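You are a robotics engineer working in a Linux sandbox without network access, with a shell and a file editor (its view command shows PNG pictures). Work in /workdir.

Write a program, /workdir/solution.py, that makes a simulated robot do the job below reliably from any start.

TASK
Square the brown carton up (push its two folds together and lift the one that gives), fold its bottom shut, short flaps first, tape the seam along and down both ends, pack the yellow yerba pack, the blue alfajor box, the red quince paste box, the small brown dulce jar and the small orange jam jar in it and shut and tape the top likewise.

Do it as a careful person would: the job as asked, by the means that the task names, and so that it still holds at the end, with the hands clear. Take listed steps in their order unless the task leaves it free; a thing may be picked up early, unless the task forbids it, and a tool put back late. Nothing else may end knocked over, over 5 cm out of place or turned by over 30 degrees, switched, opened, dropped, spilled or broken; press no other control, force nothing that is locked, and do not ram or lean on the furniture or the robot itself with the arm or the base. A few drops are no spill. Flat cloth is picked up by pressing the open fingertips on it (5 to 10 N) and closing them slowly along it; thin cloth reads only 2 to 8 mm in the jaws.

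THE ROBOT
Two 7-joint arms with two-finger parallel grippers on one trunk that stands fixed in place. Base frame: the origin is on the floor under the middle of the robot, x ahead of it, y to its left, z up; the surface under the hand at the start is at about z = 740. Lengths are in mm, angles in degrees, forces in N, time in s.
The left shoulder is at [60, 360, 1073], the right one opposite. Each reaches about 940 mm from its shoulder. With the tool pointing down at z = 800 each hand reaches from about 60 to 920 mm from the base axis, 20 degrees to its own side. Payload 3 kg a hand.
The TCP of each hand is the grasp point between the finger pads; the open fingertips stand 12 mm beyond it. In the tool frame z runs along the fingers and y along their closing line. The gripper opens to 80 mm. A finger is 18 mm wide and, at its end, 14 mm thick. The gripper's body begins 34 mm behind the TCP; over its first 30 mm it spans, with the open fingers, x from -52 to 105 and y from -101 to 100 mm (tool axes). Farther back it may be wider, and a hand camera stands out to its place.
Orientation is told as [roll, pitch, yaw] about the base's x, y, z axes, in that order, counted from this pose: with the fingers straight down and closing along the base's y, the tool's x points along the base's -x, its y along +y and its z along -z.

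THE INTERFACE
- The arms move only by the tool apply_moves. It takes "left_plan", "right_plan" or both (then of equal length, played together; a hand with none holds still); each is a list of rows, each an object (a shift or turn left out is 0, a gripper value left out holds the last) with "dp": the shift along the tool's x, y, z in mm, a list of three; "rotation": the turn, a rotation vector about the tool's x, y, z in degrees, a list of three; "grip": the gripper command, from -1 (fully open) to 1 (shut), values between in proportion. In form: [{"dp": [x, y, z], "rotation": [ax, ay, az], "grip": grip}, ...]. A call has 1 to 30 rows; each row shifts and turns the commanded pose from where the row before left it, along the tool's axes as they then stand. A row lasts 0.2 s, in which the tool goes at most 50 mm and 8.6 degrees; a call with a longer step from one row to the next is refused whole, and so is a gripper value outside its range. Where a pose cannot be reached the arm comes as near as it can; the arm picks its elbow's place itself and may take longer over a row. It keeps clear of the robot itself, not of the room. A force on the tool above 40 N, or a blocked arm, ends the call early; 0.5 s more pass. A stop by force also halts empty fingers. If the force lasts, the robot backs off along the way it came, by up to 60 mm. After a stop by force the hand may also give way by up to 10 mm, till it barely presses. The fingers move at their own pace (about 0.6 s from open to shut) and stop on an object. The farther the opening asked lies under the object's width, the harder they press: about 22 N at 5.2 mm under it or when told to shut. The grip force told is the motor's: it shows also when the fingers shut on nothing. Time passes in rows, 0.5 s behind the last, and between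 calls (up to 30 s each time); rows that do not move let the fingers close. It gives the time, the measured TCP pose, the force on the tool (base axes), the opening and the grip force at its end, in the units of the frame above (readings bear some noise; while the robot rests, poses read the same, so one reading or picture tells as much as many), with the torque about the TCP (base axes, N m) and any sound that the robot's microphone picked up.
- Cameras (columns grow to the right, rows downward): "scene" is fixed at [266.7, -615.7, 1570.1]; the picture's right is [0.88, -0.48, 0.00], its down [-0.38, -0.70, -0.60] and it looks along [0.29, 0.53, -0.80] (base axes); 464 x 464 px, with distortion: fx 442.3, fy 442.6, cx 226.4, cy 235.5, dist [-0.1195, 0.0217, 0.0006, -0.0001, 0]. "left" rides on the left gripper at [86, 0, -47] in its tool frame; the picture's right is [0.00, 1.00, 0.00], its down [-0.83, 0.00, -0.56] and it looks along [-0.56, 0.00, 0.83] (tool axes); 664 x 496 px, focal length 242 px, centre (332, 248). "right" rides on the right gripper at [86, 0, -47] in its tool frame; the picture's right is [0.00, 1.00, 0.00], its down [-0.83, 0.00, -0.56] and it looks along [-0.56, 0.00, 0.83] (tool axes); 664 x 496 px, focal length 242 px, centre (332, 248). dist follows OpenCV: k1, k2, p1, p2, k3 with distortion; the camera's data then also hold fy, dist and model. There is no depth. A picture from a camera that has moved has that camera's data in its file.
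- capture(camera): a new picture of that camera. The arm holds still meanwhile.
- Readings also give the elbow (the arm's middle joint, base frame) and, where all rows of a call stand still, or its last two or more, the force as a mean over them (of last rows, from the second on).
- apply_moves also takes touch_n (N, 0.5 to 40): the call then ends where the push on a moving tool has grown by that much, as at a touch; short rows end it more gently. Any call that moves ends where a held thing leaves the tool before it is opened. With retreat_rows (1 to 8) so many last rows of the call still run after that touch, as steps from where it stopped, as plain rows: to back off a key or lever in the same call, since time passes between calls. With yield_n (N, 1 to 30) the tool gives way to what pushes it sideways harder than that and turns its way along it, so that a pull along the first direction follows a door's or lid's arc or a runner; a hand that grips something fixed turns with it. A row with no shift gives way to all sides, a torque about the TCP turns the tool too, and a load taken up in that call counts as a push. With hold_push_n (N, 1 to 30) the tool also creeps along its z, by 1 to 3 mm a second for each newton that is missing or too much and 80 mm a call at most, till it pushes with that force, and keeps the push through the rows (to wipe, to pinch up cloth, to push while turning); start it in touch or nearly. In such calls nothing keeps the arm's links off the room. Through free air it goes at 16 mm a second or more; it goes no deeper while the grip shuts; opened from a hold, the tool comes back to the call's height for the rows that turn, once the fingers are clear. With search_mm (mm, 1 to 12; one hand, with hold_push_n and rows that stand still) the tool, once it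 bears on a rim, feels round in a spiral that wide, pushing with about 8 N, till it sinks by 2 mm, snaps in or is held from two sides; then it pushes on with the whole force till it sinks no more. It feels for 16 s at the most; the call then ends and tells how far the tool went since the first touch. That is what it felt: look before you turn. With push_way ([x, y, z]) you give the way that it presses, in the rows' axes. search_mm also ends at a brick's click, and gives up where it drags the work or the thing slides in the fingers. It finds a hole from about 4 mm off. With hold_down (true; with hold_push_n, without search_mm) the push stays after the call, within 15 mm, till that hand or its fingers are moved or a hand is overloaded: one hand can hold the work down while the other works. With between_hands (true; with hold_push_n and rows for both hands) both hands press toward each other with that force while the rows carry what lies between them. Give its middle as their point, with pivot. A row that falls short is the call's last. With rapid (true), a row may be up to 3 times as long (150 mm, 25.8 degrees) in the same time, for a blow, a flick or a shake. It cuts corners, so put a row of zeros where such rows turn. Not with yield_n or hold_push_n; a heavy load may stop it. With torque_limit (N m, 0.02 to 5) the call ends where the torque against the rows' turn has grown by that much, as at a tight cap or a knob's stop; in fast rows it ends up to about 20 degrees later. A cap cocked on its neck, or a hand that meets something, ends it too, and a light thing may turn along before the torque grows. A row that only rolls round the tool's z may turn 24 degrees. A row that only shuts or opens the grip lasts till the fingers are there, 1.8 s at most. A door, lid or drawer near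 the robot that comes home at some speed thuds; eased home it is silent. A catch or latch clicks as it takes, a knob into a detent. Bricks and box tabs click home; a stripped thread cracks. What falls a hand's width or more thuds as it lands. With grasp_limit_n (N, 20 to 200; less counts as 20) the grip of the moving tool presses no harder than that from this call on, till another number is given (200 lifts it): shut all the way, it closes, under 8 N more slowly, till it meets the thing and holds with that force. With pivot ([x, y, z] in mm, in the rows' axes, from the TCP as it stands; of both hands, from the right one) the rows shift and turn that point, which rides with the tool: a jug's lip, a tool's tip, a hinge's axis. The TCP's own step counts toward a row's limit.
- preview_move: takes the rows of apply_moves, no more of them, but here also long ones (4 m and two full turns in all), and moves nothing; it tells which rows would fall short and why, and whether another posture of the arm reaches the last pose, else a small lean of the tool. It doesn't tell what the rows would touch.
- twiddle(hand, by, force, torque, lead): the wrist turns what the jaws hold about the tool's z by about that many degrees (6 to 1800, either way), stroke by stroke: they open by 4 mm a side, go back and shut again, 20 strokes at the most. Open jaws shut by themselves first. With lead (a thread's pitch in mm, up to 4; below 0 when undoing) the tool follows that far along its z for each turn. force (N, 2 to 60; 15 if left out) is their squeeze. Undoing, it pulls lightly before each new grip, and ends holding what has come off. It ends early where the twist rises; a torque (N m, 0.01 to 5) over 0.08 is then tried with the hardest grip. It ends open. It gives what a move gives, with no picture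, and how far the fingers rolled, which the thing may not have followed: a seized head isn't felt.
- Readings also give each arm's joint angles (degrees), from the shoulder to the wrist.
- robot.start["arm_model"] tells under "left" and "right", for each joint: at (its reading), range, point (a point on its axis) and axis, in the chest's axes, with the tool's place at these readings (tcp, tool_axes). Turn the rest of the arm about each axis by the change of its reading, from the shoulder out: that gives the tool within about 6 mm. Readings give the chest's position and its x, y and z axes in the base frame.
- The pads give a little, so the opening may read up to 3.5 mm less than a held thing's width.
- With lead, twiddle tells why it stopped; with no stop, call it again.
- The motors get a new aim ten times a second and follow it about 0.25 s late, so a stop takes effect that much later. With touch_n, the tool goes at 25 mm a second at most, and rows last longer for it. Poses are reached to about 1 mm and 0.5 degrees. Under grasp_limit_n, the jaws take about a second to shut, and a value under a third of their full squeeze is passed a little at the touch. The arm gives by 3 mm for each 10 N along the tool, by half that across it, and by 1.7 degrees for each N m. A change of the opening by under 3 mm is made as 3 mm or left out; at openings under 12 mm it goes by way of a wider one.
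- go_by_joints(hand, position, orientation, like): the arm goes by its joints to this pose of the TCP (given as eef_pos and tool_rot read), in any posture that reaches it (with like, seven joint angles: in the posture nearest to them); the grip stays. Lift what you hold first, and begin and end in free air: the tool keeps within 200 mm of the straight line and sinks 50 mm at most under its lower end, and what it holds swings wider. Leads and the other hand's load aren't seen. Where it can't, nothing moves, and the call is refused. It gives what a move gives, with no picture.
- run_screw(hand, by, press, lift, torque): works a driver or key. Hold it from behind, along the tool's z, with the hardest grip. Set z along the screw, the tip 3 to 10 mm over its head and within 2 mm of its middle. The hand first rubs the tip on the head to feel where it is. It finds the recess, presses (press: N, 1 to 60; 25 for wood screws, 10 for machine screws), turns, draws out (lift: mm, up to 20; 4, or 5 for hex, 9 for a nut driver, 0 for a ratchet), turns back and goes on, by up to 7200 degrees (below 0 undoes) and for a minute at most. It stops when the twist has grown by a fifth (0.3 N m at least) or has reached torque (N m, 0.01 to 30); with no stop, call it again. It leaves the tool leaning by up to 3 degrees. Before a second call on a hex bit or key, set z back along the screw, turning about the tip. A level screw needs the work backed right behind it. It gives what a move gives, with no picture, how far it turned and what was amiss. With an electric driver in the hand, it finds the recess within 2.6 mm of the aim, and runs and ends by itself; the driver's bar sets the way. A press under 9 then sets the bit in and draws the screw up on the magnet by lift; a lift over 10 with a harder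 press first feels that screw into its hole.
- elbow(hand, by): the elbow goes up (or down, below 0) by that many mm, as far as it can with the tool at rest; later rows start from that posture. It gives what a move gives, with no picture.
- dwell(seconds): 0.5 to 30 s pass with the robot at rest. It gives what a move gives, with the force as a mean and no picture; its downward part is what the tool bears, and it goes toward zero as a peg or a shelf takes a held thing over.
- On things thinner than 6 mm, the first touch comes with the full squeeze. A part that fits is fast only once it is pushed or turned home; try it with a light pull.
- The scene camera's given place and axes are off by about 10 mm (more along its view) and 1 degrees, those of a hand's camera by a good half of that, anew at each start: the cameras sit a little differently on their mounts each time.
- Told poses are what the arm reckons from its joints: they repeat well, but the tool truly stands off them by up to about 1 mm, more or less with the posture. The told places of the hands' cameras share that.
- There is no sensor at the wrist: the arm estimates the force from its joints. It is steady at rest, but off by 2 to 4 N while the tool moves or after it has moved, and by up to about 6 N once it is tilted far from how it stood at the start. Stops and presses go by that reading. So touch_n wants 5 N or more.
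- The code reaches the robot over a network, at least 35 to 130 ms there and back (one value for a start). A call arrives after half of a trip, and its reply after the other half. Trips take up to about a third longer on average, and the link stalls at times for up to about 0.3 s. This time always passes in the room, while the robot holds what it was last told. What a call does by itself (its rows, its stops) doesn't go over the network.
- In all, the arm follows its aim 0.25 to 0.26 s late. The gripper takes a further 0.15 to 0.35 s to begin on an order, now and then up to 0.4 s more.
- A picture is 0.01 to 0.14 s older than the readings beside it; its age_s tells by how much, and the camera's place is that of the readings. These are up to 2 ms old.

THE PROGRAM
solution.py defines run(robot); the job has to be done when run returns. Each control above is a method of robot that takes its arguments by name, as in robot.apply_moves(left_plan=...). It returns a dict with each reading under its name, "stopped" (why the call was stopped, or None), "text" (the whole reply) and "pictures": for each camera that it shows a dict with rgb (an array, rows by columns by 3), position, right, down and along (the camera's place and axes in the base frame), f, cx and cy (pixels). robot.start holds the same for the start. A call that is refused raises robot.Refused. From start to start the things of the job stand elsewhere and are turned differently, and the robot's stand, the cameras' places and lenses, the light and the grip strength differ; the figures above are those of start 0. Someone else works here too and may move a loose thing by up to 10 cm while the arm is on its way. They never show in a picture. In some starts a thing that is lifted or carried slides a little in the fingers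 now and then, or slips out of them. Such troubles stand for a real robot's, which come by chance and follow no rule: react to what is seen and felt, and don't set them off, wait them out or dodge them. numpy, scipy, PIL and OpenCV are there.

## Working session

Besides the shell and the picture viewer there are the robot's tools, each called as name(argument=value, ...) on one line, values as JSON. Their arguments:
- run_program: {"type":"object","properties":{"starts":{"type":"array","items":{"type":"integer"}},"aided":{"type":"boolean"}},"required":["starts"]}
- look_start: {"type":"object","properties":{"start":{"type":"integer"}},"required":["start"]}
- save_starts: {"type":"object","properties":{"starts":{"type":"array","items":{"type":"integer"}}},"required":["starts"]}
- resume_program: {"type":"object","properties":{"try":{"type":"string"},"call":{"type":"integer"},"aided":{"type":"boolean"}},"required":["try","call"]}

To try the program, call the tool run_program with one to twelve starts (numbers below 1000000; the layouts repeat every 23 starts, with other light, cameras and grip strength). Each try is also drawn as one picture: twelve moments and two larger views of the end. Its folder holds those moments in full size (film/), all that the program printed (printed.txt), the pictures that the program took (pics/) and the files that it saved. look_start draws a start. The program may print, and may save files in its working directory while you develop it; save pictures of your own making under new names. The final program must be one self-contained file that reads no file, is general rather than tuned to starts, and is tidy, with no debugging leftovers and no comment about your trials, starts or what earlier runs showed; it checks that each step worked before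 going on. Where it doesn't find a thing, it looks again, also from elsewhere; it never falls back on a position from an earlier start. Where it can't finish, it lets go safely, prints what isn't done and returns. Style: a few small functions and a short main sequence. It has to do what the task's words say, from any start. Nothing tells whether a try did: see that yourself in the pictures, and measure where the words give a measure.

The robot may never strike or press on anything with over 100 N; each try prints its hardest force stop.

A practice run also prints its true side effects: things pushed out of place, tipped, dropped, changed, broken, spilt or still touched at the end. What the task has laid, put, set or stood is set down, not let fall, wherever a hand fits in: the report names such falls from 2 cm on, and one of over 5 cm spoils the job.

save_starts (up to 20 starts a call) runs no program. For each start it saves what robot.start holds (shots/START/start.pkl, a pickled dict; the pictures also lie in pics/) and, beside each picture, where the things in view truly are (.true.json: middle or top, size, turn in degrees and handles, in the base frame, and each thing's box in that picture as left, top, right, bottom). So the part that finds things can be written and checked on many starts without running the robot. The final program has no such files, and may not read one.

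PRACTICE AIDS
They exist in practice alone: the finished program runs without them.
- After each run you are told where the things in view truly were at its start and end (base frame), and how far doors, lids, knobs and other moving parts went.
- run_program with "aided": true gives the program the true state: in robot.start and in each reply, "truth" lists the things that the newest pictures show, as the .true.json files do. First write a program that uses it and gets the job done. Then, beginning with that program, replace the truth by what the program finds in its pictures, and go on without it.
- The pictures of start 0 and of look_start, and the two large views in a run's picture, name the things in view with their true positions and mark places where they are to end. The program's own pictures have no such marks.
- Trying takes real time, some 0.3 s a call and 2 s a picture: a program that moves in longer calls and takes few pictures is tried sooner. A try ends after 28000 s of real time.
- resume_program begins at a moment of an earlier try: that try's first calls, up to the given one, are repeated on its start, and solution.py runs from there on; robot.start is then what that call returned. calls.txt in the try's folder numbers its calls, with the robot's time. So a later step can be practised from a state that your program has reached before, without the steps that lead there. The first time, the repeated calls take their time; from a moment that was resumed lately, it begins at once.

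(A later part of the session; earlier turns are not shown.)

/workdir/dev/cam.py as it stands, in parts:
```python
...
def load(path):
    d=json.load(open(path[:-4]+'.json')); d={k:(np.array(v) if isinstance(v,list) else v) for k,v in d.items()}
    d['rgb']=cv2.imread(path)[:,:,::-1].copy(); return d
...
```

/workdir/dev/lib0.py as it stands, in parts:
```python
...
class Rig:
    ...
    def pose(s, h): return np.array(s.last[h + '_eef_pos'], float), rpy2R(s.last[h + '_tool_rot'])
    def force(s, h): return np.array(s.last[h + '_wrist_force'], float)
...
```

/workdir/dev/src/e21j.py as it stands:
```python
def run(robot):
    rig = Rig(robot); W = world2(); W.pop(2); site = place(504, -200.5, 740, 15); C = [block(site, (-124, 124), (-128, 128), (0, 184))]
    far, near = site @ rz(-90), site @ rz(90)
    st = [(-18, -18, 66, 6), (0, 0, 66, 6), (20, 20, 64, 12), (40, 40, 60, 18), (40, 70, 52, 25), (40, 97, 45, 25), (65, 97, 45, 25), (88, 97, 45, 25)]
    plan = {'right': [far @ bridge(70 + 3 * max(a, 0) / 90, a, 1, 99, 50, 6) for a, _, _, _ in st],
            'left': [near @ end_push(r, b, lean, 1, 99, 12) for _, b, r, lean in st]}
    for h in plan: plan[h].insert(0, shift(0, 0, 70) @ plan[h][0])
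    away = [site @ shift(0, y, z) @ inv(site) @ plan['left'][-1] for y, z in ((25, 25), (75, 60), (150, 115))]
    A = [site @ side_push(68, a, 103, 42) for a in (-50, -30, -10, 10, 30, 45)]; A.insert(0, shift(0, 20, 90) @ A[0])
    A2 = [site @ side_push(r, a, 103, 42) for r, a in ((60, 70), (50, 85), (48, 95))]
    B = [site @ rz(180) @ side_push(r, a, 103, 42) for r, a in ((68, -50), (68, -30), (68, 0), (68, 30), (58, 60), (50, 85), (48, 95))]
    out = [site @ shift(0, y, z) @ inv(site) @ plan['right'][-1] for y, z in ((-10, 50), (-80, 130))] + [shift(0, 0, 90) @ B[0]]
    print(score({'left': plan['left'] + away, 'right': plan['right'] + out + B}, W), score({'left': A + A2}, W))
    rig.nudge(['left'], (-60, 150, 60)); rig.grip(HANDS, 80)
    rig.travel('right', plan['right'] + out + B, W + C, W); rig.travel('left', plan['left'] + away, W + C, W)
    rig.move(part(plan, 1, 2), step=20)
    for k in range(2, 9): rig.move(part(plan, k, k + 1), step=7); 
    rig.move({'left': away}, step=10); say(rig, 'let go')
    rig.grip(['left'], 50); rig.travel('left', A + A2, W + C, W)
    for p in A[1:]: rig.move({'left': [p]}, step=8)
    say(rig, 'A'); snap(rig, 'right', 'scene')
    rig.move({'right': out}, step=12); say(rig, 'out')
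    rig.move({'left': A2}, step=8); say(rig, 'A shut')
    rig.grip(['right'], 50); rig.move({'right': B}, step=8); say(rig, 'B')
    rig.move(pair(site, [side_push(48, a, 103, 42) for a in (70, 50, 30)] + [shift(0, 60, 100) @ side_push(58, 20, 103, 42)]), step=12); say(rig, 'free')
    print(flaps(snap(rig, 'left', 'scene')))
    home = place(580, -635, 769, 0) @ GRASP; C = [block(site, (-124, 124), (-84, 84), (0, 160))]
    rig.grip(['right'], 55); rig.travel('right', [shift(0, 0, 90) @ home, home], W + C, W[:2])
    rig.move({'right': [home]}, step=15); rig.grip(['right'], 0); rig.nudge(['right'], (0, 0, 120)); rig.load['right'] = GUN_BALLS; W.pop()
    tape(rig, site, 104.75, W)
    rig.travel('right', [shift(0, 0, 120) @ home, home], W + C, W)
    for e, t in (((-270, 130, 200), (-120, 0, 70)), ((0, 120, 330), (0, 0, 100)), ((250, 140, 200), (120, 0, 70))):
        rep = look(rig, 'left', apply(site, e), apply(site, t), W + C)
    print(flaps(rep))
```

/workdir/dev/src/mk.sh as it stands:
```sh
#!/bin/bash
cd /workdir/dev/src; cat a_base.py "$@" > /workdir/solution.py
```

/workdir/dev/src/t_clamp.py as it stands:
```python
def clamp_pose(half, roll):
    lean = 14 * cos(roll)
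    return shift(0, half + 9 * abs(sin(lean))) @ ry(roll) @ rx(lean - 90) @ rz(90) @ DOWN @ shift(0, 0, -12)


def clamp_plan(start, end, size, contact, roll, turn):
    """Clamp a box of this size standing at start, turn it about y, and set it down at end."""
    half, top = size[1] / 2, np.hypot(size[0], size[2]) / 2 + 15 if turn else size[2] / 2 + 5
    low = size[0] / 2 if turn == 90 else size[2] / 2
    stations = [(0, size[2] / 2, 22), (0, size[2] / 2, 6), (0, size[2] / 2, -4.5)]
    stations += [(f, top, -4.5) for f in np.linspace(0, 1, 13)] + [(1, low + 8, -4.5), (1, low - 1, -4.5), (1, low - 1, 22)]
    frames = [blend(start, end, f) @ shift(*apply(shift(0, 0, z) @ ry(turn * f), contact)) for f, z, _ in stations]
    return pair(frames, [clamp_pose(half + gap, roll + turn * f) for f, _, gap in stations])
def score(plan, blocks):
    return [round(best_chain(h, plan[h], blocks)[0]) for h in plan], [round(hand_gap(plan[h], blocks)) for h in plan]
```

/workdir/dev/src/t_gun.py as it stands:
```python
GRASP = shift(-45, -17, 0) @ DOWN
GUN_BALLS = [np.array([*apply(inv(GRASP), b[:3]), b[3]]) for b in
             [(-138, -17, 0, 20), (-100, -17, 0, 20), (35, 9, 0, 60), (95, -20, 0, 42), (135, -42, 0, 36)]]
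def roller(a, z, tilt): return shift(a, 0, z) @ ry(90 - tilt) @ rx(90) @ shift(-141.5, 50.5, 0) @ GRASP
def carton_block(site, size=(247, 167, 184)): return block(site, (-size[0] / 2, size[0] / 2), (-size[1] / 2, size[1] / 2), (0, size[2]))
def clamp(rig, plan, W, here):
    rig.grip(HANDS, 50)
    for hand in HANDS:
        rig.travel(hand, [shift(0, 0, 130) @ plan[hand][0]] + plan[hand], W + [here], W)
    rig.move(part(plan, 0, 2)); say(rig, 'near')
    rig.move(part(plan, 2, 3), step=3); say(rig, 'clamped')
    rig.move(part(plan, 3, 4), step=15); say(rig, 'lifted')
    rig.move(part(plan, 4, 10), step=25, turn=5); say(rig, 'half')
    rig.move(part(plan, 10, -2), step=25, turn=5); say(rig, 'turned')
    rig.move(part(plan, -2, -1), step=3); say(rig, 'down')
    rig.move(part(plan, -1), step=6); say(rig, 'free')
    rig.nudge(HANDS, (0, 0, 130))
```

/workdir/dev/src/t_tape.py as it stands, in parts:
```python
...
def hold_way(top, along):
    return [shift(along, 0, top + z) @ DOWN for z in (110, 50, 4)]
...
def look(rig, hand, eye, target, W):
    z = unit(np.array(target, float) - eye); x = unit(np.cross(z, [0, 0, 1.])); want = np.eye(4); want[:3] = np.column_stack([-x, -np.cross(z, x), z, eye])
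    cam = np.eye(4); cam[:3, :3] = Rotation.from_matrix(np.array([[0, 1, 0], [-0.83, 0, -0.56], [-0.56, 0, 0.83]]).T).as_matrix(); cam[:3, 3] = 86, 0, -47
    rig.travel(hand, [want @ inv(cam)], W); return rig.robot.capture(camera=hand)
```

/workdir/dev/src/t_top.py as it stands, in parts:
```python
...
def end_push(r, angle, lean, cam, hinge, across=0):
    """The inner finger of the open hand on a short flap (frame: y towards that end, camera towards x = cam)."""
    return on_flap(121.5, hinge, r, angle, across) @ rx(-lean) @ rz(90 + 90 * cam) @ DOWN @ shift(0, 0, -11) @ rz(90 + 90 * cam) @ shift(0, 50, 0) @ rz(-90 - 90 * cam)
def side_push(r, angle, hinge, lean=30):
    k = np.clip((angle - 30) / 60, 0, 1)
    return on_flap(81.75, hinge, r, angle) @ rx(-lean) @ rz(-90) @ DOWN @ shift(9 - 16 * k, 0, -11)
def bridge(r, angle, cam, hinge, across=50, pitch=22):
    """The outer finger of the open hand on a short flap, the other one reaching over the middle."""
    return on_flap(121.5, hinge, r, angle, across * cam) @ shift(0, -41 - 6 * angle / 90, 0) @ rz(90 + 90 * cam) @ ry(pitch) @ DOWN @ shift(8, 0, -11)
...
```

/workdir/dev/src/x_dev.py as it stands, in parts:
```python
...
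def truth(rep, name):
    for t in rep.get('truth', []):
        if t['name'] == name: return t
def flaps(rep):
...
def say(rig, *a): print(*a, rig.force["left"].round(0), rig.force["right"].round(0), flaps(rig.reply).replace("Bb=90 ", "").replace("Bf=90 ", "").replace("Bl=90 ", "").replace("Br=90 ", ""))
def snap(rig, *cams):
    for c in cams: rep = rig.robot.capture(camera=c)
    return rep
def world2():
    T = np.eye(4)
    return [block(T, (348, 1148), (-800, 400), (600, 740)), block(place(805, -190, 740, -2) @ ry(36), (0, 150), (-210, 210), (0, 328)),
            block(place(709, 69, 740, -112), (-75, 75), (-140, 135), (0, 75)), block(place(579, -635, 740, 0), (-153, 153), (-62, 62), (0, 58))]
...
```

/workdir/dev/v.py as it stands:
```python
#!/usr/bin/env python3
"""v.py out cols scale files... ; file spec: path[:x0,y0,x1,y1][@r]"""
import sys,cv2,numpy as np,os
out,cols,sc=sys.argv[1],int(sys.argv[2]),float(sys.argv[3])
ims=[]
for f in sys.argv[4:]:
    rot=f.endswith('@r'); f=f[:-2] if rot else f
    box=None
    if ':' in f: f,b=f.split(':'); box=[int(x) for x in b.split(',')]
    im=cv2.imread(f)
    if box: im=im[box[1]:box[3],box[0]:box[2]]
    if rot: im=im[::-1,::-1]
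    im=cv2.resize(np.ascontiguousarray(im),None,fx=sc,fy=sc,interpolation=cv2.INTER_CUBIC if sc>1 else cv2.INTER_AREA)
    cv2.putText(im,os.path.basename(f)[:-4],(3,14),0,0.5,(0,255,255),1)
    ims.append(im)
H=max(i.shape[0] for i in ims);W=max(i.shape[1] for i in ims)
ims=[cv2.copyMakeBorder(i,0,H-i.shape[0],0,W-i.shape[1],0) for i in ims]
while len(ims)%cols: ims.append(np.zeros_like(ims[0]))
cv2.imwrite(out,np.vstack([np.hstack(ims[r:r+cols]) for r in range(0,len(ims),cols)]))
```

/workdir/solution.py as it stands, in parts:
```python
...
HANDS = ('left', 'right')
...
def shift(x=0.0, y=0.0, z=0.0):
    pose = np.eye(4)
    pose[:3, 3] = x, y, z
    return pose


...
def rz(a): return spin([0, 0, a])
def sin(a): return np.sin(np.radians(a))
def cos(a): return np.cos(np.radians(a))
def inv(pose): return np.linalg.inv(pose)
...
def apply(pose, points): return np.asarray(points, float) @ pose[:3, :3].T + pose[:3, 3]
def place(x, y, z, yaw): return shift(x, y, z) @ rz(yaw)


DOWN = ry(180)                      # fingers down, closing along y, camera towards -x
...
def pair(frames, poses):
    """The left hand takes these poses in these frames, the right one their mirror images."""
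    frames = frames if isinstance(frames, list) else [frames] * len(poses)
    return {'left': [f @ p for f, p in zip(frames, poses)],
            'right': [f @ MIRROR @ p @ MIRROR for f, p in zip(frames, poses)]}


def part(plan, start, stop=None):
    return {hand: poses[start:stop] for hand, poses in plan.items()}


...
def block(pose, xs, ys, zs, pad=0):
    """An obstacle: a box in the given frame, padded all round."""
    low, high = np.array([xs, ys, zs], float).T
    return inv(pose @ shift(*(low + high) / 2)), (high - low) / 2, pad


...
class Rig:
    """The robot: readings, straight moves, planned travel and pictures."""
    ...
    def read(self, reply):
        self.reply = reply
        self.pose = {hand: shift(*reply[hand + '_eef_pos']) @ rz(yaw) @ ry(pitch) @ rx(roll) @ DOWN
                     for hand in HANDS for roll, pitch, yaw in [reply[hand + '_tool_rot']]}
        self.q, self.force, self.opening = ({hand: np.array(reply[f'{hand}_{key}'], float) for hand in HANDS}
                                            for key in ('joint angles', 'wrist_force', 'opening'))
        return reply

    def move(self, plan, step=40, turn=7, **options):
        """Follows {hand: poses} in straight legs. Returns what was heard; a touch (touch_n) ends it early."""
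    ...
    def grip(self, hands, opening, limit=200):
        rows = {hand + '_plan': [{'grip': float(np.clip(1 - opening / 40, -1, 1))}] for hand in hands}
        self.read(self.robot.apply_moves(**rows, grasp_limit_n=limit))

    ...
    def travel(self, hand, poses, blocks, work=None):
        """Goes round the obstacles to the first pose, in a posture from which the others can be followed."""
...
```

```bash
cd /workdir/dev/src; python3 - <<'EOF'
s = open('e21j.py').read()
tail = s[s.index("    home = place(580"):]
head = '''def run(robot):
    rig = Rig(robot); W = world2(); W.pop(2); site = place(504, -200.5, 740, 15); C = [block(site, (-124, 124), (-128, 128), (0, 184))]
    far, near = site @ rz(-90), site @ rz(90)
    st = [(-18, -18, 66, -8), (0, 0, 66, -8), (20, 20, 64, -3), (40, 40, 60, 2), (40, 70, 52, 8), (40, 97, 45, 12), (65, 97, 45, 12), (88, 97, 45, 12)]
    plan = {'left': [far @ bridge(70 + 3 * max(a, 0) / 90, a, -1, 99, 50, 6) for a, _, _, _ in st],
            'right': [near @ end_push(r, b, lean, -1, 99, -12) for _, b, r, lean in st]}
    for h in plan: plan[h].insert(0, shift(0, 0, 70) @ plan[h][0])
    away = [site @ shift(x, y, z) @ inv(site) @ plan['right'][-1] for x, y, z in ((-10, -5, 30), (-20, -55, 75), (-20, -150, 115))]
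    B = [site @ rz(180) @ side_push(68, a, 103, 42) for a in (-50, -30, -10, 10, 30, 45)]; B.insert(0, shift(0, -20, 90) @ B[0])
    B2 = [site @ rz(180) @ side_push(r, a, 103, 42) for r, a in ((60, 70), (50, 85), (48, 95))]
    A = [site @ side_push(r, a, 103, 42) for r, a in ((68, -50), (68, -30), (68, 0), (68, 30), (58, 60), (50, 85), (48, 95))]
    out = [site @ shift(0, y, z) @ inv(site) @ plan['left'][-1] for y, z in ((10, 50), (80, 130))] + [shift(0, 0, 90) @ A[0]]
    print(score({'right': plan['right'] + away, 'left': plan['left'] + out + A}, W), score({'right': B + B2}, W))
    rig.grip(HANDS, 80)
    rig.travel('left', plan['left'] + out + A, W + C, W); rig.travel('right', plan['right'] + away, W + C, W)
    rig.move(part(plan, 1, 2), step=20)
    rig.move(part(plan, 2), step=7); say(rig, 'short')
    rig.move({'right': away}, step=10); say(rig, 'let go')
    rig.grip(['right'], 50); rig.travel('right', B + B2, W + C, W)
    rig.move({'right': B[1:]}, step=8); say(rig, 'B'); snap(rig, 'left', 'scene')
    rig.move({'left': out}, step=12); say(rig, 'out')
    rig.move({'right': B2}, step=8); say(rig, 'B shut')
    rig.grip(['left'], 50); rig.move({'left': A}, step=8); say(rig, 'A')
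    rig.move(pair(site, [side_push(48, a, 103, 42) for a in (70, 50, 30)] + [shift(0, 60, 100) @ side_push(58, 20, 103, 42)]), step=12); say(rig, 'free')
    print(flaps(snap(rig, 'scene')))
'''
open('e21k.py', 'w').write(head + tail)
EOF
./mk.sh x_dev.py t_clamp.py t_gun.py t_top.py t_tape.py e21k.py; python3 -m py_compile /workdir/solution.py
```

```text
(no output)
```

resume_program(try="045_start2", call=372, aided=true)

```text
start 2: the program ran to its end; ended at 865 s after 84 calls; force stops 0; side effects: parcel gun is still touched; picture: runs/055_start2/film.png
truly, at the start (base frame, mm): brown carton middle [560.0, -235.0, 742.0], turned -90.0 degrees; yellow yerba pack middle [721.0, 64.0, 775.0], turned -112.0 degrees; brown carton inside top [515.0, -235.0, 823.0], turned -90.0 degrees; blue alfajor box middle [806.0, 29.0, 771.0], turned -112.0 degrees; red quince paste box middle [596.0, 115.0, 767.0], turned -112.0 degrees; small brown dulce jar middle [671.0, 140.0, 779.0], turned -112.0 degrees; small orange jam jar middle [632.0, 44.0, 779.0], turned -112.0 degrees; brown carton front bottom flap middle [469.0, -235.0, 742.0], turned to 0.0 degrees (shut 90.0, open 0.0); brown carton left bottom flap middle [473.0, -195.0, 748.0], turned to 0.0 degrees (shut 90.0, open 0.0); brown carton back bottom flap middle [469.0, -395.0, 751.0], turned to 0.0 degrees (shut 90.0, open 0.0); brown carton left wall middle [560.0, -195.0, 748.0], turned to 2.0 degrees (shut 90.0, open 0.0); brown carton back wall middle [560.0, -395.0, 751.0], turned to 178.0 degrees (shut 90.0, open 0.0); brown carton front top flap middle [651.0, -235.0, 742.0], turned to 0.0 degrees (shut 90.0, open 0.0); brown carton left top flap middle [647.0,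 -195.0, 748.0], turned to 0.0 degrees (shut 90.0, open 0.0); brown carton back top flap middle [651.0, -395.0, 751.0], turned to 0.0 degrees (shut 90.0, open 0.0); green parts tray middle [709.0, 69.0, 746.0], turned -112.0 degrees
truly, at the end (base frame, mm): brown carton middle [479.0, -120.0, 792.0], turned 15.0 degrees; red tape gun middle [578.0, -634.0, 888.0], turned 0.0 degrees; brown carton right top flap middle [582.0, -179.0, 839.0], turned to 89.9 degrees (shut 90.0, open 0.0); brown carton right wall middle [621.0, -167.0, 792.0], turned to 87.6 degrees (shut 90.0, open 0.0); brown carton front top flap middle [490.0, -159.0, 843.0], turned to 90.2 degrees (shut 90.0, open 0.0); brown carton back top flap middle [517.0, -237.0, 843.0], turned to 90.2 degrees (shut 90.0, open 0.0); green parts tray middle [709.0, 69.0, 746.0], turned -112.0 degrees; brown carton back wall middle [528.0, -277.0, 792.0], turned to 92.4 degrees (shut 90.0, open 0.0); brown carton left top flap middle [425.0, -218.0, 839.0], turned to 89.9 degrees (shut 90.0, open 0.0); carton leaflet middle [900.0, -305.0, 873.0], turned -90.0 degrees; brown carton left wall middle [386.0, -230.0, 792.0], turned to 87.6 degrees (shut 90.0, open 0.0)
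truly, parts that move: brown carton front bottom flap turns from 90 (shut) to 0 (open) degrees: 0 at the start, 0 to 90 on the way, 90 at the end; brown carton left bottom flap turns from 90 (shut) to 0 (open) degrees: 0 at the start, 0 to 89.7 on the way, 89.7 at the end; brown carton back bottom flap turns from 90 (shut) to 0 (open) degrees: 0 at the start, 0 to 90 on the way, 90 at the end; brown carton left wall turns from 90 (shut) to 0 (open) degrees: 2 at the start, 2 to 87.6 on the way, 87.6 at the end; brown carton back wall turns from 90 (shut) to 0 (open) degrees: 178 at the start, 92.4 to 178 on the way, 92.4 at the end; brown carton front top flap turns from 90 (shut) to 0 (open) degrees: 0 at the start, -31.3 to 90.3 on the way, 90.2 at the end; brown carton left top flap turns from 90 (shut) to 0 (open) degrees: 0 at the start, -1.3 to 99.6 on the way, 89.9 at the end; brown carton back top flap turns from 90 (shut) to 0 (open) degrees: 0 at the start, -32.2 to 90.3 on the way, 90.2 at the end
([4, 34], [77, 87]) ([38], [87])
short [-0.  2.  5.] [1. 0. 4.] C[479, -122, 792] y15 t90 I[500, -201, 748] Tf=-31 Tl=100 Tr=88 w=88
let go [-1.  2.  7.] [-0.  1. -0.] C[479, -122, 792] y15 t90 I[500, -201, 748] Tf=-31 Tl=88 Tr=88 w=88
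B [-2.  2.  7.] [ 2. -6.  2.] C[479, -121, 792] y15 t90 I[500, -200, 748] Tb=44 Tf=-31 Tl=88 Tr=89 w=88
out [0. 0. 1.] [-0. -4.  3.] C[479, -120, 792] y15 t90 Tb=44 Tf=-31 Tl=84 Tr=89 w=88
B shut [ 1. -0.  1.] [-4.  4. 17.] C[479, -120, 792] y15 t90 Tb=90 Tf=-31 Tl=90 Tr=90 w=88
A [-0.  3. 12.] [-3.  4. 17.] C[479, -120, 792] y15 t90 Tb=90 Tf=90 Tl=90 Tr=90 w=88
free [-2. -2.  0.] [-0. -0. -0.] C[479, -120, 792] y15 t90 Tb=52 Tf=45 Tl=89 Tr=89 w=88
Bb=90 Br=90 C[479, -120, 792] y15 t90 Tb=52 Tf=45 Tl=89 Tr=89 w=88
held [-3. -1. 17.] [ 1.  1. -5.] C[479, -120, 792] y15 t90 Tb=89 Tf=90 Tl=90 Tr=90 w=88
1 0 0 [-3. -2. 18.] [-0.  0. -4.] C[479, -120, 792] y15 t90 Tb=89 Tf=90 Tl=90 Tr=90 w=88
2 1 0 [-4. -2. 18.] [ 6.  2. -4.] C[479, -120, 792] y15 t90 Tb=89 Tf=90 Tl=90 Tr=90 w=88
3 2 1 [-3. -2. 18.] [ 4.  1. -5.] C[479, -120, 792] y15 t90 Tb=89 Tf=90 Tl=90 Tr=90 w=88
4 1 0 [-2. -3. 17.] [3. 0. 0.] C[479, -120, 792] y15 t90 Tb=90 Tf=90 Tl=90 Tr=90 w=88
7 2 0 [-2. -3. 17.] [2. 1. 4.] C[479, -120, 792] y15 t90 Tb=90 Tf=90 Tl=90 Tr=90 w=88
8 6 0 [ 1. -1.  1.] [ 1.  1. -0.] C[479, -120, 792] y15 t90 Tb=90 Tf=90 Tl=90 Tr=90 w=88
held [-4.  6. 15.] [-0. -0.  0.] C[479, -120, 792] y15 t90 Tb=90 Tf=90 Tl=90 Tr=90 w=88
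9 1 0 [-3.  5. 15.] [-4. -1. -3.] C[479, -120, 792] y15 t90 Tb=90 Tf=90 Tl=90 Tr=90 w=88
13 0 0 [-4.  5. 15.] [-3. -1. -2.] C[479, -120, 792] y15 t90 Tb=90 Tf=90 Tl=90 Tr=90 w=88
14 1 2 [-4.  5. 15.] [-7. -2. -2.] C[479, -120, 792] y15 t90 Tb=90 Tf=90 Tl=90 Tr=90 w=88
15 0 0 [-4.  5. 15.] [-1.  0. -6.] C[479, -120, 792] y15 t90 Tb=90 Tf=90 Tl=90 Tr=90 w=88
Bb=90 Br=90 C[479, -120, 792] y15 t90 Tb=90 Tf=90 Tl=90 Tr=90 w=88
```

```bash
cd /workdir/dev; R=../runs/055_start2/pics; ls $R | grep png | tr '\n' ' '; F=$(ls $R/*_left.png | tail -3); python3 v.py a.png 3 0.8 $F; tail -50 ../runs/055_start2/calls.txt | tr '\n' ';' | cut -c1-1500
```

```text
440_left.png 457_left.png 458_scene.png 465_scene.png 516_left.png 521_left.png 526_left.png 407 773.3 s go_by_joints;408 774.9 s go_by_joints;409 776.4 s go_by_joints;410 778.1 s go_by_joints;411 779.6 s go_by_joints;412 780.5 s apply_moves;413 783.9 s apply_moves;414 785.5 s go_by_joints;415 787.1 s go_by_joints;416 788.7 s go_by_joints;417 790.1 s go_by_joints;418 790.9 s apply_moves;419 792.6 s apply_moves;420 794.8 s apply_moves;421 797.6 s apply_moves;422 799.7 s apply_moves;423 802.3 s apply_moves;424 805.6 s apply_moves;425 812.2 s apply_moves;426 813.7 s apply_moves;427 814.7 s apply_moves;428 816.3 s go_by_joints;429 817.8 s go_by_joints;430 819.8 s apply_moves;431 823.2 s apply_moves;432 829.9 s apply_moves;433 830.9 s apply_moves;434 833.7 s apply_moves;435 836.4 s apply_moves;436 839.4 s apply_moves;437 841.4 s apply_moves;438 842.9 s go_by_joints;439 844.4 s go_by_joints;440 845.9 s go_by_joints;441 846.8 s apply_moves;442 848.6 s go_by_joints;443 851.0 s go_by_joints;444 852.5 s go_by_joints;445 854.1 s apply_moves;446 854.3 s capture;447 855.7 s go_by_joints;448 857.3 s go_by_joints;449 858.9 s go_by_joints;450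 859.8 s apply_moves;451 859.9 s capture;452 861.4 s go_by_joints;453 862.9 s go_by_joints;454 864.0 s go_by_joints;455 864.9 s apply_moves;456 865.0 s capture;
```

View /workdir/dev/a.png

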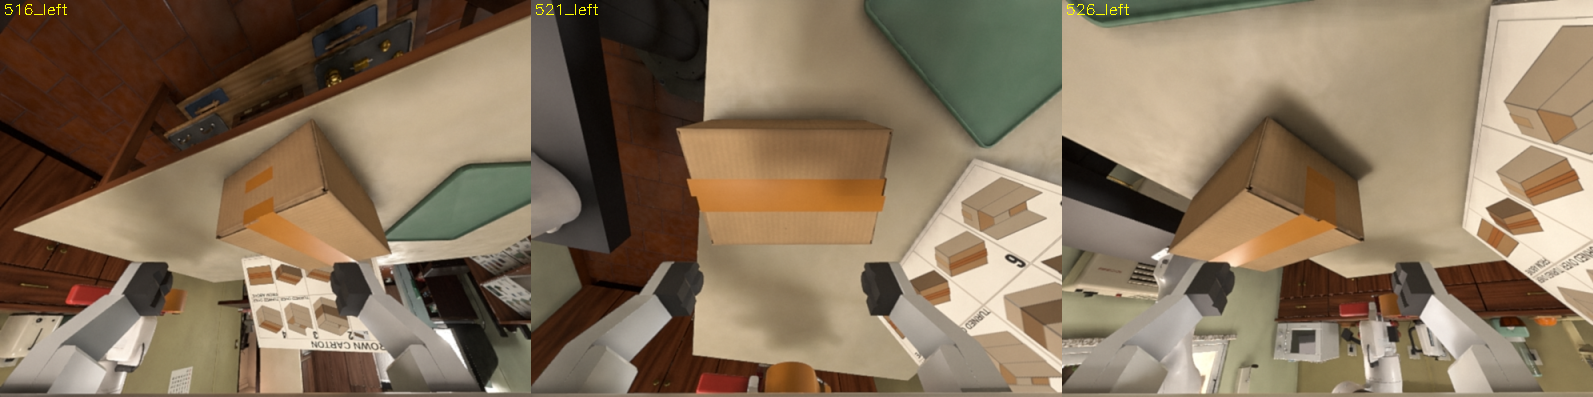

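```bash
cd /workdir/dev; R=../runs/055_start2/pics; python3 v.py a.png 2 3 $R/516_left.png:250,130,500,360@r $R/526_left.png:140,130,390,360@r
```

```text
(no output)
```

View /workdir/dev/a.png

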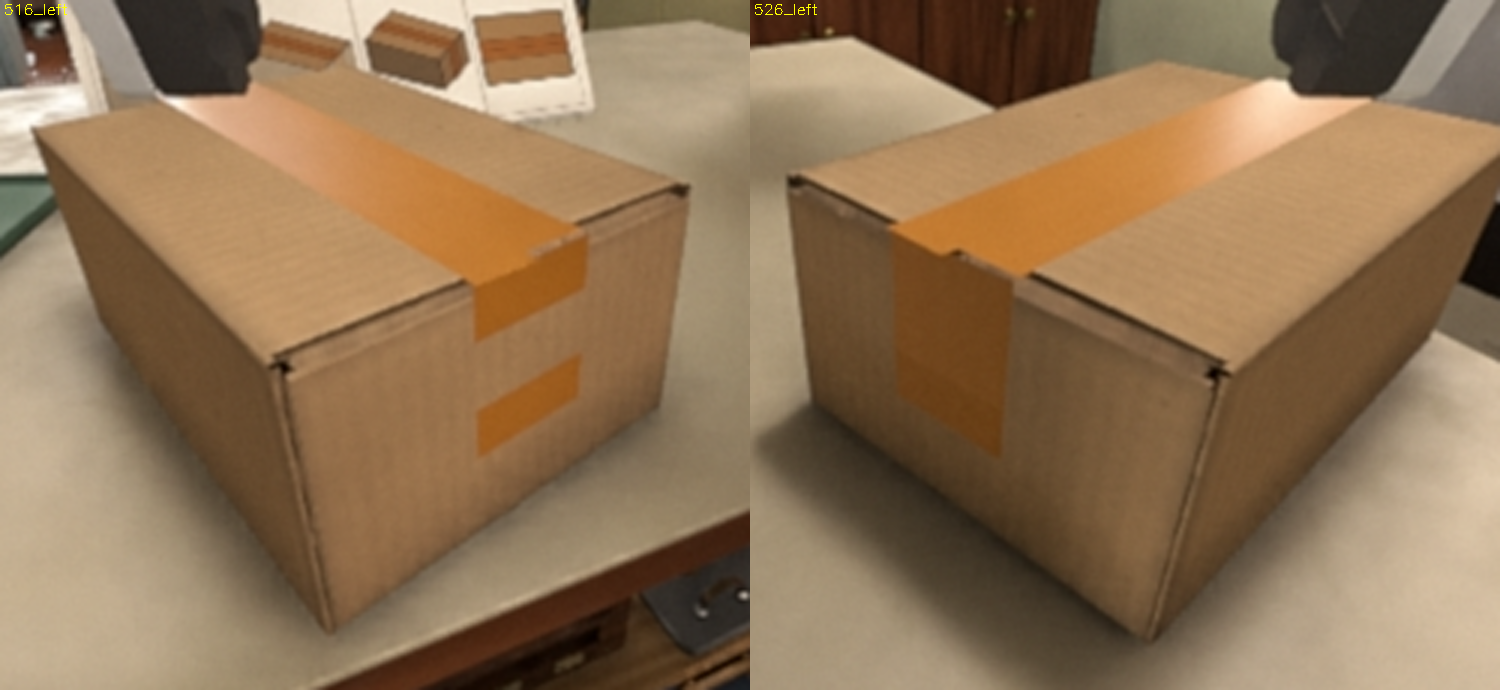

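```bash
cd /workdir/dev/src; cat > e22a.py <<'EOF'
def run(robot):
    rig = Rig(robot); W = world2(); W.pop(2); W.pop(); site = place(504, -200.5, 740, 15); top = 104.75; rig.load['right'] = GUN_BALLS
    C = [block(site, (-124, 124), (-84, 84), (0, top + 50))]
    first, second = ([site @ p for p in hold_way(top, a)] for a in (-80, 65)); rig.aim['left'] = first[-1]
    def go(a, z, t, step=4, turn=3):
        h = rig.move({'right': [site @ roller(a, top + z, t)]}, step=step, turn=turn)
        p = apply(inv(site) @ rig.pose['right'] @ inv(GRASP), (141.5, -50.5, 0)); g = truth(rig.reply, 'red tape gun')
        print(round(a), round(z), round(t), '|', round(p[0], 1), round(p[2] - top, 1), (inv(site)[:3, :3] @ rig.force['right']).round()[::2], rig.opening['right'], h[6:])
    go(140, -58, 0); go(126, -58, 0, 3)
    for z in (-45, -30, -15, -3): go(126, z, 0)
    for a in (45, 90): go(120 + 6 * cos(a), -3 + 13 * sin(a), 0, 3)
    go(40, 10, 0, 8)
    rig.move({'left': [first[1], site @ shift(-60, 190, top + 90) @ DOWN]}, step=20)
    go(-110, 9, 36, 8)
    rig.travel('left', second, W + C, W); rig.move({'left': second[1:]}, step=8)
    for a in (0, 45, 90): go(-118 - 6 * sin(a), -4 + 13 * cos(a), 40 + a / 6, 3)
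    for z in (-15, -30, -45, -60): go(-124, z, 55)
    for t in (48, 43, 38): go(-127, -60, t)
    go(-165, -60, 38); go(-175, 20, 38, 20)
    rig.move({'left': second[:1]})
    home = place(580, -635, 769, 0) @ GRASP
    rig.travel('right', [shift(0, 0, 120) @ home, home], W + C, W)
    for e, t in (((-270, 130, 200), (-120, 0, 70)), ((250, 140, 200), (120, 0, 70))):
        rep = look(rig, 'left', apply(site, e), apply(site, t), W + C)
    print(flaps(rep))
EOF
./mk.sh x_dev.py t_clamp.py t_gun.py t_top.py t_tape.py e22a.py; python3 -m py_compile /workdir/solution.py
```

```text
(no output)
```

resume_program(try="055_start2", call=419, aided=true)

```text
start 2: the program ran to its end; ended at 872 s after 47 calls; force stops 0; side effects: parcel gun is still touched; picture: runs/056_start2/film.png
truly, at the start (base frame, mm): brown carton middle [560.0, -235.0, 742.0], turned -90.0 degrees; yellow yerba pack middle [721.0, 64.0, 775.0], turned -112.0 degrees; brown carton inside top [515.0, -235.0, 823.0], turned -90.0 degrees; blue alfajor box middle [806.0, 29.0, 771.0], turned -112.0 degrees; red quince paste box middle [596.0, 115.0, 767.0], turned -112.0 degrees; small brown dulce jar middle [671.0, 140.0, 779.0], turned -112.0 degrees; small orange jam jar middle [632.0, 44.0, 779.0], turned -112.0 degrees; brown carton front bottom flap middle [469.0, -235.0, 742.0], turned to 0.0 degrees (shut 90.0, open 0.0); brown carton left bottom flap middle [473.0, -195.0, 748.0], turned to 0.0 degrees (shut 90.0, open 0.0); brown carton back bottom flap middle [469.0, -395.0, 751.0], turned to 0.0 degrees (shut 90.0, open 0.0); brown carton left wall middle [560.0, -195.0, 748.0], turned to 2.0 degrees (shut 90.0, open 0.0); brown carton back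 wall middle [560.0, -395.0, 751.0], turned to 178.0 degrees (shut 90.0, open 0.0); brown carton front top flap middle [651.0, -235.0, 742.0], turned to 0.0 degrees (shut 90.0, open 0.0); brown carton left top flap middle [647.0, -195.0, 748.0], turned to 0.0 degrees (shut 90.0, open 0.0); brown carton back top flap middle [651.0, -395.0, 751.0], turned to 0.0 degrees (shut 90.0, open 0.0); green parts tray middle [709.0, 69.0, 746.0], turned -112.0 degrees
truly, at the end (base frame, mm): brown carton middle [479.0, -120.0, 792.0], turned 15.0 degrees; red tape gun middle [578.0, -635.0, 888.0], turned 0.0 degrees; brown carton right top flap middle [582.0, -179.0, 839.0], turned to 90.0 degrees (shut 90.0, open 0.0); brown carton right wall middle [621.0, -167.0, 792.0], turned to 87.6 degrees (shut 90.0, open 0.0); brown carton front top flap middle [489.0, -159.0, 843.0], turned to 90.3 degrees (shut 90.0, open 0.0); brown carton back top flap middle [517.0, -237.0, 843.0], turned to 90.3 degrees (shut 90.0, open 0.0); green parts tray middle [709.0, 69.0, 746.0], turned -112.0 degrees; brown carton back wall middle [527.0, -276.0, 792.0], turned to 92.4 degrees (shut 90.0, open 0.0); brown carton left top flap middle [424.0, -218.0, 839.0], turned to 90.0 degrees (shut 90.0, open 0.0); carton leaflet middle [900.0, -305.0, 873.0], turned -90.0 degrees; brown carton left wall middle [385.0, -230.0, 792.0], turned to 87.6 degrees (shut 90.0, open 0.0)
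truly, parts that move: brown carton front bottom flap turns from 90 (shut) to 0 (open) degrees: 0 at the start, 0 to 90 on the way, 90 at the end; brown carton left bottom flap turns from 90 (shut) to 0 (open) degrees: 0 at the start, 0 to 89.7 on the way, 89.7 at the end; brown carton back bottom flap turns from 90 (shut) to 0 (open) degrees: 0 at the start, 0 to 90 on the way, 90 at the end; brown carton left wall turns from 90 (shut) to 0 (open) degrees: 2 at the start, 2 to 87.6 on the way, 87.6 at the end; brown carton back wall turns from 90 (shut) to 0 (open) degrees: 178 at the start, 92.4 to 178 on the way, 92.4 at the end; brown carton front top flap turns from 90 (shut) to 0 (open) degrees: 0 at the start, -31.3 to 90.3 on the way, 90.3 at the end; brown carton left top flap turns from 90 (shut) to 0 (open) degrees: 0 at the start, -1.3 to 99.6 on the way, 90 at the end; brown carton back top flap turns from 90 (shut) to 0 (open) degrees: 0 at the start, -32.2 to 90.3 on the way, 90.3 at the end
140 -58 0 | 140.0 -57.8 [ 1. -4.] 21.8 
126 -58 0 | 134.3 -58.0 [ 7. -4.] 22.2  rip
126 -45 0 | 133.0 -45.4 [ 5. -6.] 22.2  snap, rip
126 -30 0 | 132.8 -30.8 [ 5. -6.] 22.2  rip
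126 -15 0 | 132.4 -16.2 [ 5. -6.] 22.2  rip
126 -3 0 | 132.5 -3.9 [ 4. -5.] 22.2 
124 6 0 | 127.9 5.6 [ 3. -4.] 22.2  rip
120 10 0 | 124.5 10.3 [ 4. -2.] 22.2 
40 10 0 | 39.2 12.0 [1. 6.] 21.8  rip, rip
-110 9 36 | -108.8 9.4 [2. 0.] 21.8  rip, rip, rip, ripheard: rip
-118 9 40 | -117.5 9.4 [1. 1.] 21.8 
-122 5 48 | -118.2 9.4 [1. 6.] 21.8 
-124 -4 55 | -119.6 2.8 [-0.  8.] 22.6 
-124 -15 55 | -118.9 -8.0 [-1. 10.] 24.1 
-124 -30 55 | -117.7 -22.0 [-3. 10.] 25.9  rip
-124 -45 55 | -117.0 -35.8 [-3. 10.] 27.8 
-124 -60 55 | -115.6 -50.0 [-3. 12.] 30.3  rip
-127 -60 48 | -116.8 -49.6 [-2.  9.] 31.1 
-127 -60 43 | -113.6 -48.2 [-3. 14.] 31.1 
-127 -60 38 | -110.9 -47.5 [-4. 17.] 31.8  rip
-165 -60 38 | -149.2 -49.8 [ 3. 12.] 32.6  rip, rip
-175 20 38 | -175.6 17.7 [-1. -6.] 21.8  rip
Bf=90 Br=90 C[479, -120, 792] y15 t90 I[500, -199, 748] Tb=90 Tf=90 Tr=90 w=88
```

```bash
cd /workdir/dev; R=../runs/056_start2/pics; F=($(ls $R/*_left.png | tail -2)); python3 v.py a.png 2 2 ${F[0]}:250,130,500,360@r ${F[1]}:140,130,390,360@r
```

```text
(no output)
```

View /workdir/dev/a.png

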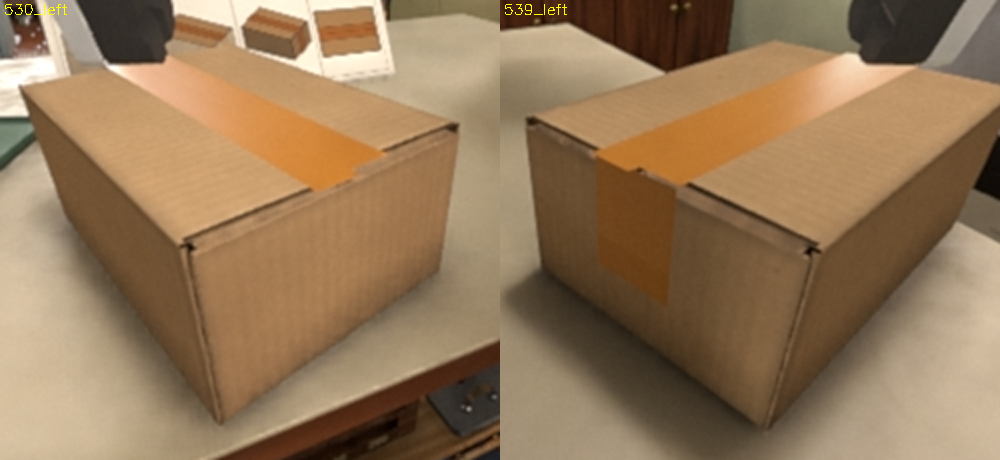

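```bash
cd /workdir; tail -42 runs/056_start2/calls.txt | head -22 | tr '\n' ';'; cd dev/src; python3 - <<'EOF'
s = open('e22a.py').read()
a = s.index("    go(140, -58"); b = s.index("    for t in (48")
s = s[:a] + '''    rig.aim['left'] = second[-1]
    go(-122, 9, 42); go(-134, 6, 48); go(-139, -6, 55); go(-125, -8, 55)
    for z in (-20, -33, -46, -60): go(-125, z, 55)
''' + s[b:]
s = s.replace("for e, t in (((-270, 130, 200), (-120, 0, 70)), ((250, 140, 200), (120, 0, 70))):", "for e, t in (((-270, 130, 200), (-120, 0, 70)),):")
open('e22b.py', 'w').write(s)
EOF
./mk.sh x_dev.py t_clamp.py t_gun.py t_top.py t_tape.py e22b.py; python3 -m py_compile /workdir/solution.py
```

```text
425 801.0 s apply_moves;426 802.5 s apply_moves;427 803.5 s apply_moves;428 806.4 s apply_moves;429 809.6 s apply_moves;430 816.2 s apply_moves;431 817.7 s apply_moves;432 818.9 s apply_moves;433 820.4 s go_by_joints;434 821.9 s go_by_joints;435 823.2 s apply_moves;436 826.6 s apply_moves;437 828.7 s apply_moves;438 831.5 s apply_moves;439 834.4 s apply_moves;440 835.6 s apply_moves;441 837.1 s apply_moves;442 838.5 s apply_moves;443 839.9 s apply_moves;444 841.9 s apply_moves;445 843.5 s apply_moves;446 845.2 s apply_moves;
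```

resume_program(try="056_start2", call=436, aided=true)

```text
start 2: the program ran to its end; ended at 862 s after 23 calls; force stops 0; side effects: parcel gun is still touched; picture: runs/057_start2/film.png
truly, at the start (base frame, mm): brown carton middle [560.0, -235.0, 742.0], turned -90.0 degrees; yellow yerba pack middle [721.0, 64.0, 775.0], turned -112.0 degrees; brown carton inside top [515.0, -235.0, 823.0], turned -90.0 degrees; blue alfajor box middle [806.0, 29.0, 771.0], turned -112.0 degrees; red quince paste box middle [596.0, 115.0, 767.0], turned -112.0 degrees; small brown dulce jar middle [671.0, 140.0, 779.0], turned -112.0 degrees; small orange jam jar middle [632.0, 44.0, 779.0], turned -112.0 degrees; brown carton front bottom flap middle [469.0, -235.0, 742.0], turned to 0.0 degrees (shut 90.0, open 0.0); brown carton left bottom flap middle [473.0, -195.0, 748.0], turned to 0.0 degrees (shut 90.0, open 0.0); brown carton back bottom flap middle [469.0, -395.0, 751.0], turned to 0.0 degrees (shut 90.0, open 0.0); brown carton left wall middle [560.0, -195.0, 748.0], turned to 2.0 degrees (shut 90.0, open 0.0); brown carton back wall middle [560.0, -395.0, 751.0], turned to 178.0 degrees (shut 90.0, open 0.0); brown carton front top flap middle [651.0, -235.0, 742.0], turned to 0.0 degrees (shut 90.0, open 0.0); brown carton left top flap middle [647.0, -195.0, 748.0], turned to 0.0 degrees (shut 90.0, open 0.0); brown carton back top flap middle [651.0, -395.0, 751.0], turned to 0.0 degrees (shut 90.0, open 0.0); green parts tray middle [709.0, 69.0, 746.0], turned -112.0 degrees
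truly, at the end (base frame, mm): brown carton middle [481.0, -120.0, 792.0], turned 15.0 degrees; red tape gun middle [579.0, -635.0, 888.0], turned 0.0 degrees; brown carton left top flap middle [426.0, -217.0, 839.0], turned to 90.0 degrees (shut 90.0, open 0.0); brown carton left wall middle [387.0, -229.0, 792.0], turned to 87.6 degrees (shut 90.0, open 0.0); brown carton front top flap middle [491.0, -159.0, 843.0], turned to 90.3 degrees (shut 90.0, open 0.0); brown carton back top flap middle [518.0, -237.0, 843.0], turned to 90.3 degrees (shut 90.0, open 0.0); brown carton back wall middle [529.0, -276.0, 792.0], turned to 92.4 degrees (shut 90.0, open 0.0); brown carton right top flap middle [584.0, -179.0, 839.0], turned to 90.0 degrees (shut 90.0, open 0.0)
truly, parts that move: brown carton front bottom flap turns from 90 (shut) to 0 (open) degrees: 0 at the start, 0 to 0 on the way, 0 at the end; brown carton left bottom flap turns from 90 (shut) to 0 (open) degrees: 0 at the start, 0 to 0 on the way, 0 at the end; brown carton back bottom flap turns from 90 (shut) to 0 (open) degrees: 0 at the start, 0 to 0 on the way, 0 at the end; brown carton left wall turns from 90 (shut) to 0 (open) degrees: 2 at the start, 2 to 87.6 on the way, 87.6 at the end; brown carton back wall turns from 90 (shut) to 0 (open) degrees: 178 at the start, 92.4 to 178 on the way, 92.4 at the end; brown carton front top flap turns from 90 (shut) to 0 (open) degrees: 0 at the start, 0 to 90.3 on the way, 90.3 at the end; brown carton left top flap turns from 90 (shut) to 0 (open) degrees: 0 at the start, 0 to 90 on the way, 90 at the end; brown carton back top flap turns from 90 (shut) to 0 (open) degrees: 0 at the start, 0 to 90.3 on the way, 90.3 at the end
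-122 9 42 | -121.9 9.1 [1. 1.] 21.8 
-134 6 48 | -135.1 4.3 [-0. -2.] 21.8 
-139 -6 55 | -139.2 -7.1 [ 0. -3.] 21.8 
-125 -8 55 | -131.0 -13.1 [-8. -3.] 22.2  rip
-125 -20 55 | -131.1 -25.3 [-7. -2.] 22.2  rip
-125 -33 55 | -131.0 -37.9 [-6. -2.] 22.2  rip
-125 -46 55 | -130.9 -52.1 [-6. -4.] 22.2  snap, rip
-125 -60 55 | -130.7 -65.4 [-6. -1.] 22.2  rip
-127 -60 48 | -130.1 -63.4 [-5. -5.] 22.2 
-127 -60 43 | -131.0 -63.1 [-7. -3.] 22.2  snap
-127 -60 38 | -135.2 -62.4 [-16.   4.] 22.2 
-165 -60 38 | -165.1 -61.9 [ 1. -4.] 22.2 
-175 20 38 | -174.5 18.1 [-1. -4.] 22.2 
C[481, -120, 792] y15 t90 Tb=90 Tf=90 Tl=90 Tr=90 w=88
```

```bash
cd /workdir/dev; R=../runs/057_start2/pics; F=($(ls $R/*_left.png | tail -1)); python3 v.py a.png 1 2 ${F[0]}:250,130,500,360@r
```

```text
(no output)
```

View /workdir/dev/a.png

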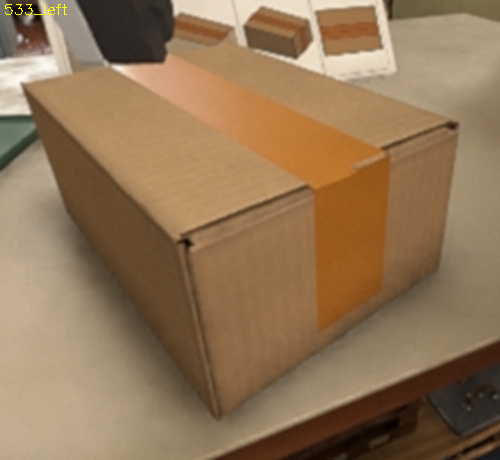

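```bash
cd /workdir; head -9 runs/016_start2/printed.txt | cut -c1-170; cat dev/lay.py | head -30; python3 - <<'EOF'
import json, glob, numpy as np
for s in range(23):
    T = {}
    for f in glob.glob(f'/workdir/shots/{s}/pics/*.true.json') + glob.glob(f'/workdir/shots/{s}/*.true.json'):
        d = json.load(open(f)); d = d if isinstance(d, list) else d.get('things', d)
        for t in d: T[t['name']] = t
    g = lambda n: (*[round(x) for x in T[n]['centre'][:2]], round(T[n]['yaw'])) if n in T else None
    print(s, g('brown carton'), g('red tape gun'), g('green parts tray'), g('carton leaflet'))
EOF
```

```text
th=6.5 tilt=0 C=[561.0, -235.0, 742.0]
15 0 [-1.2 10.8  1.4] [  1.8 -10.2  -0.6] th=15.7 tilt=0 C=[560.0, -235.0, 742.0]
30 0 [-0.8  6.   2.1] [-0.1 -5.9  1. ] th=30.9 tilt=0 C=[560.0, -235.0, 742.0]
45 3 [-1.4  4.  -1.2] [ 1.4 -2.7 -0.1] th=44.6 tilt=2 C=[560.0, -235.0, 746.0]
60 12 [-0.3  1.6 -1. ] [-0.3 -4.6 -1.2] th=59.9 tilt=11 C=[560.0, -237.0, 765.0]
75 22 [-1.   0.1 -0.9] [ 0.4 -1.6 -0.8] th=74.7 tilt=21 C=[560.0, -244.0, 785.0]
90 30 [-0.3  0.6 -1.9] [-0.8 -1.9 -0.5] th=90.1 tilt=29 C=[560.0, -251.0, 801.0]
105 35 [-1.1  1.8 -1.4] [-0.7 -3.1 -0.1] th=95.4 tilt=21 C=[560.0, -268.0, 834.0]
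118 38 [-1.3  1.1 -1.4] [-0.6 -2.6  0.6] th=117.8 tilt=38 C=[560.0, -257.0, 815.0]
import json,glob,numpy as np,cv2,os
def things(s):
    T={}
    for f in glob.glob(f'/workdir/shots/{s}/pics/*.true.json'):
        for t in json.load(open(f))['things']: T[t['name']]=t
    f=f'/workdir/runs/006_start{s}/T.json'
    if os.path.exists(f):
        J=json.load(open(f))
        for t in (J.values() if isinstance(J,dict) else J): T.setdefault(t['name'],t)
    return T
if __name__=='__main__':
    tiles=[]
    for s in range(23):
        T=things(s); im=np.full((250,330,3),255,np.uint8)
        def px(p): return (int(round((450-p[1])/4)),int(round((1050-p[0])/4)))
        def rect(c,yaw,x0,x1,y0,y1,col):
            a=np.radians(yaw);u=np.array([np.cos(a),np.sin(a)]);v=np.array([-u[1],u[0]])
            cv2.polylines(im,[np.array([px(np.array(c[:2])+u*x+v*y) for x,y in ((x0,y0),(x1,y0),(x1,y1),(x0,y1))])],True,col,1)
        for x in range(200,1001,200): cv2.line(im,px((x,450)),px((x,-900)),(230,230,230))
        cv2.line(im,px((0,0)),px((1100,0)),(230,230,230))
        for y in (360,-360): cv2.circle(im,px((60,y)),15,(0,0,0),1)
        row=[s]
        for n,t in T.items():
            if n=='brown carton': rect(t['centre'],t['yaw'],-120,280,-130,130,(0,80,160)); row.append(('C',t['centre'][:2],t['yaw']))
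            elif n in('green parts tray','carton leaflet','red tape gun','yellow yerba pack','blue alfajor box','red quince paste box','small brown dulce jar','small orange jam jar'):
                a,b=t['size'][:2]; rect(t['centre'],t['yaw'],-a/2,a/2,-b/2,b/2,{'g':(0,150,0),'c':(150,0,150),'r':(0,0,255)}.get(n[0],(200,100,0)))
                if n in('carton leaflet',): row.append((n[:3],t['centre'][:2],t['yaw']))
        cv2.putText(im,str(s),(3,14),0,0.5,(0,0,0),1); cv2.rectangle(im,(0,0),(329,249),(0,0,0)); tiles.append(im)
    tiles.append(np.zeros_like(im))
    cv2.imwrite('/workdir/dev/a.png',np.vstack([np.hstack(tiles[i:i+4]) for i in range(0,24,4)]))
0 (521, -183, -124) None (640, 170, 76) (813, -251, -93)
1 (747, -172, -112) None (749, 187, 65) None
2 (560, -235, -90) None (709, 69, -112) None
3 (610, -235, -90) None (572, 92, 158) None
4 (619, -287, -66) None None None
5 (598, -124, -78) None (664, 219, -106) None
6 (606, -113, -103) None (667, 175, 95) None
7 (621, -280, -86) (670, -659, 22) None None
8 (495, -171, -89) None (627, 184, 124) None
9 (413, -165, -79) None (571, 172, 101) (721, -226, -84)
10 (499, -237, -63) None (657, 93, 169) None
11 (736, -260, -91) None (753, 93, -8) None
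12 None None None None
13 (645, -177, -79) None (741, 165, -121) None
14 (587, -199, -96) (550, -625, 19) (540, 83, -77) None
15 (577, -167, -92) None None (865, -348, -100)
16 (663, -274, -64) None (664, 56, 180) None
17 (474, -175, -94) None None (724, -236, -89)
18 (564, -245, -81) None (746, 24, 90) None
19 (651, -203, -90) None (672, 156, 13) None
20 (617, -158, -88) None (679, 165, 56) None
21 (669, -41, -96) None (828, 281, 8) None
22 None None None None
```

```bash
cd /workdir/dev; python3 lay.py; ls /workdir/runs/006_start0 /workdir/runs/034_start0; ls -d /workdir/runs/006* | wc -l;  ls -d /workdir/runs/00[5-9]* | tr '\n' ' ' | sed 's#/workdir/runs/##g'
```

```text
/workdir/runs/006_start0:
T.json
calls.txt
film
film.png
pics
printed.txt
solution.py

/workdir/runs/034_start0:
T.json
calls.txt
film
film.png
pics
printed.txt
solution.py
12
005_start19 006_start0 006_start1 006_start10 006_start11 006_start2 006_start3 006_start4 006_start5 006_start6 006_start7 006_start8 006_start9 007_start2 008_start2 009_start2 009_start25 009_start48 
```

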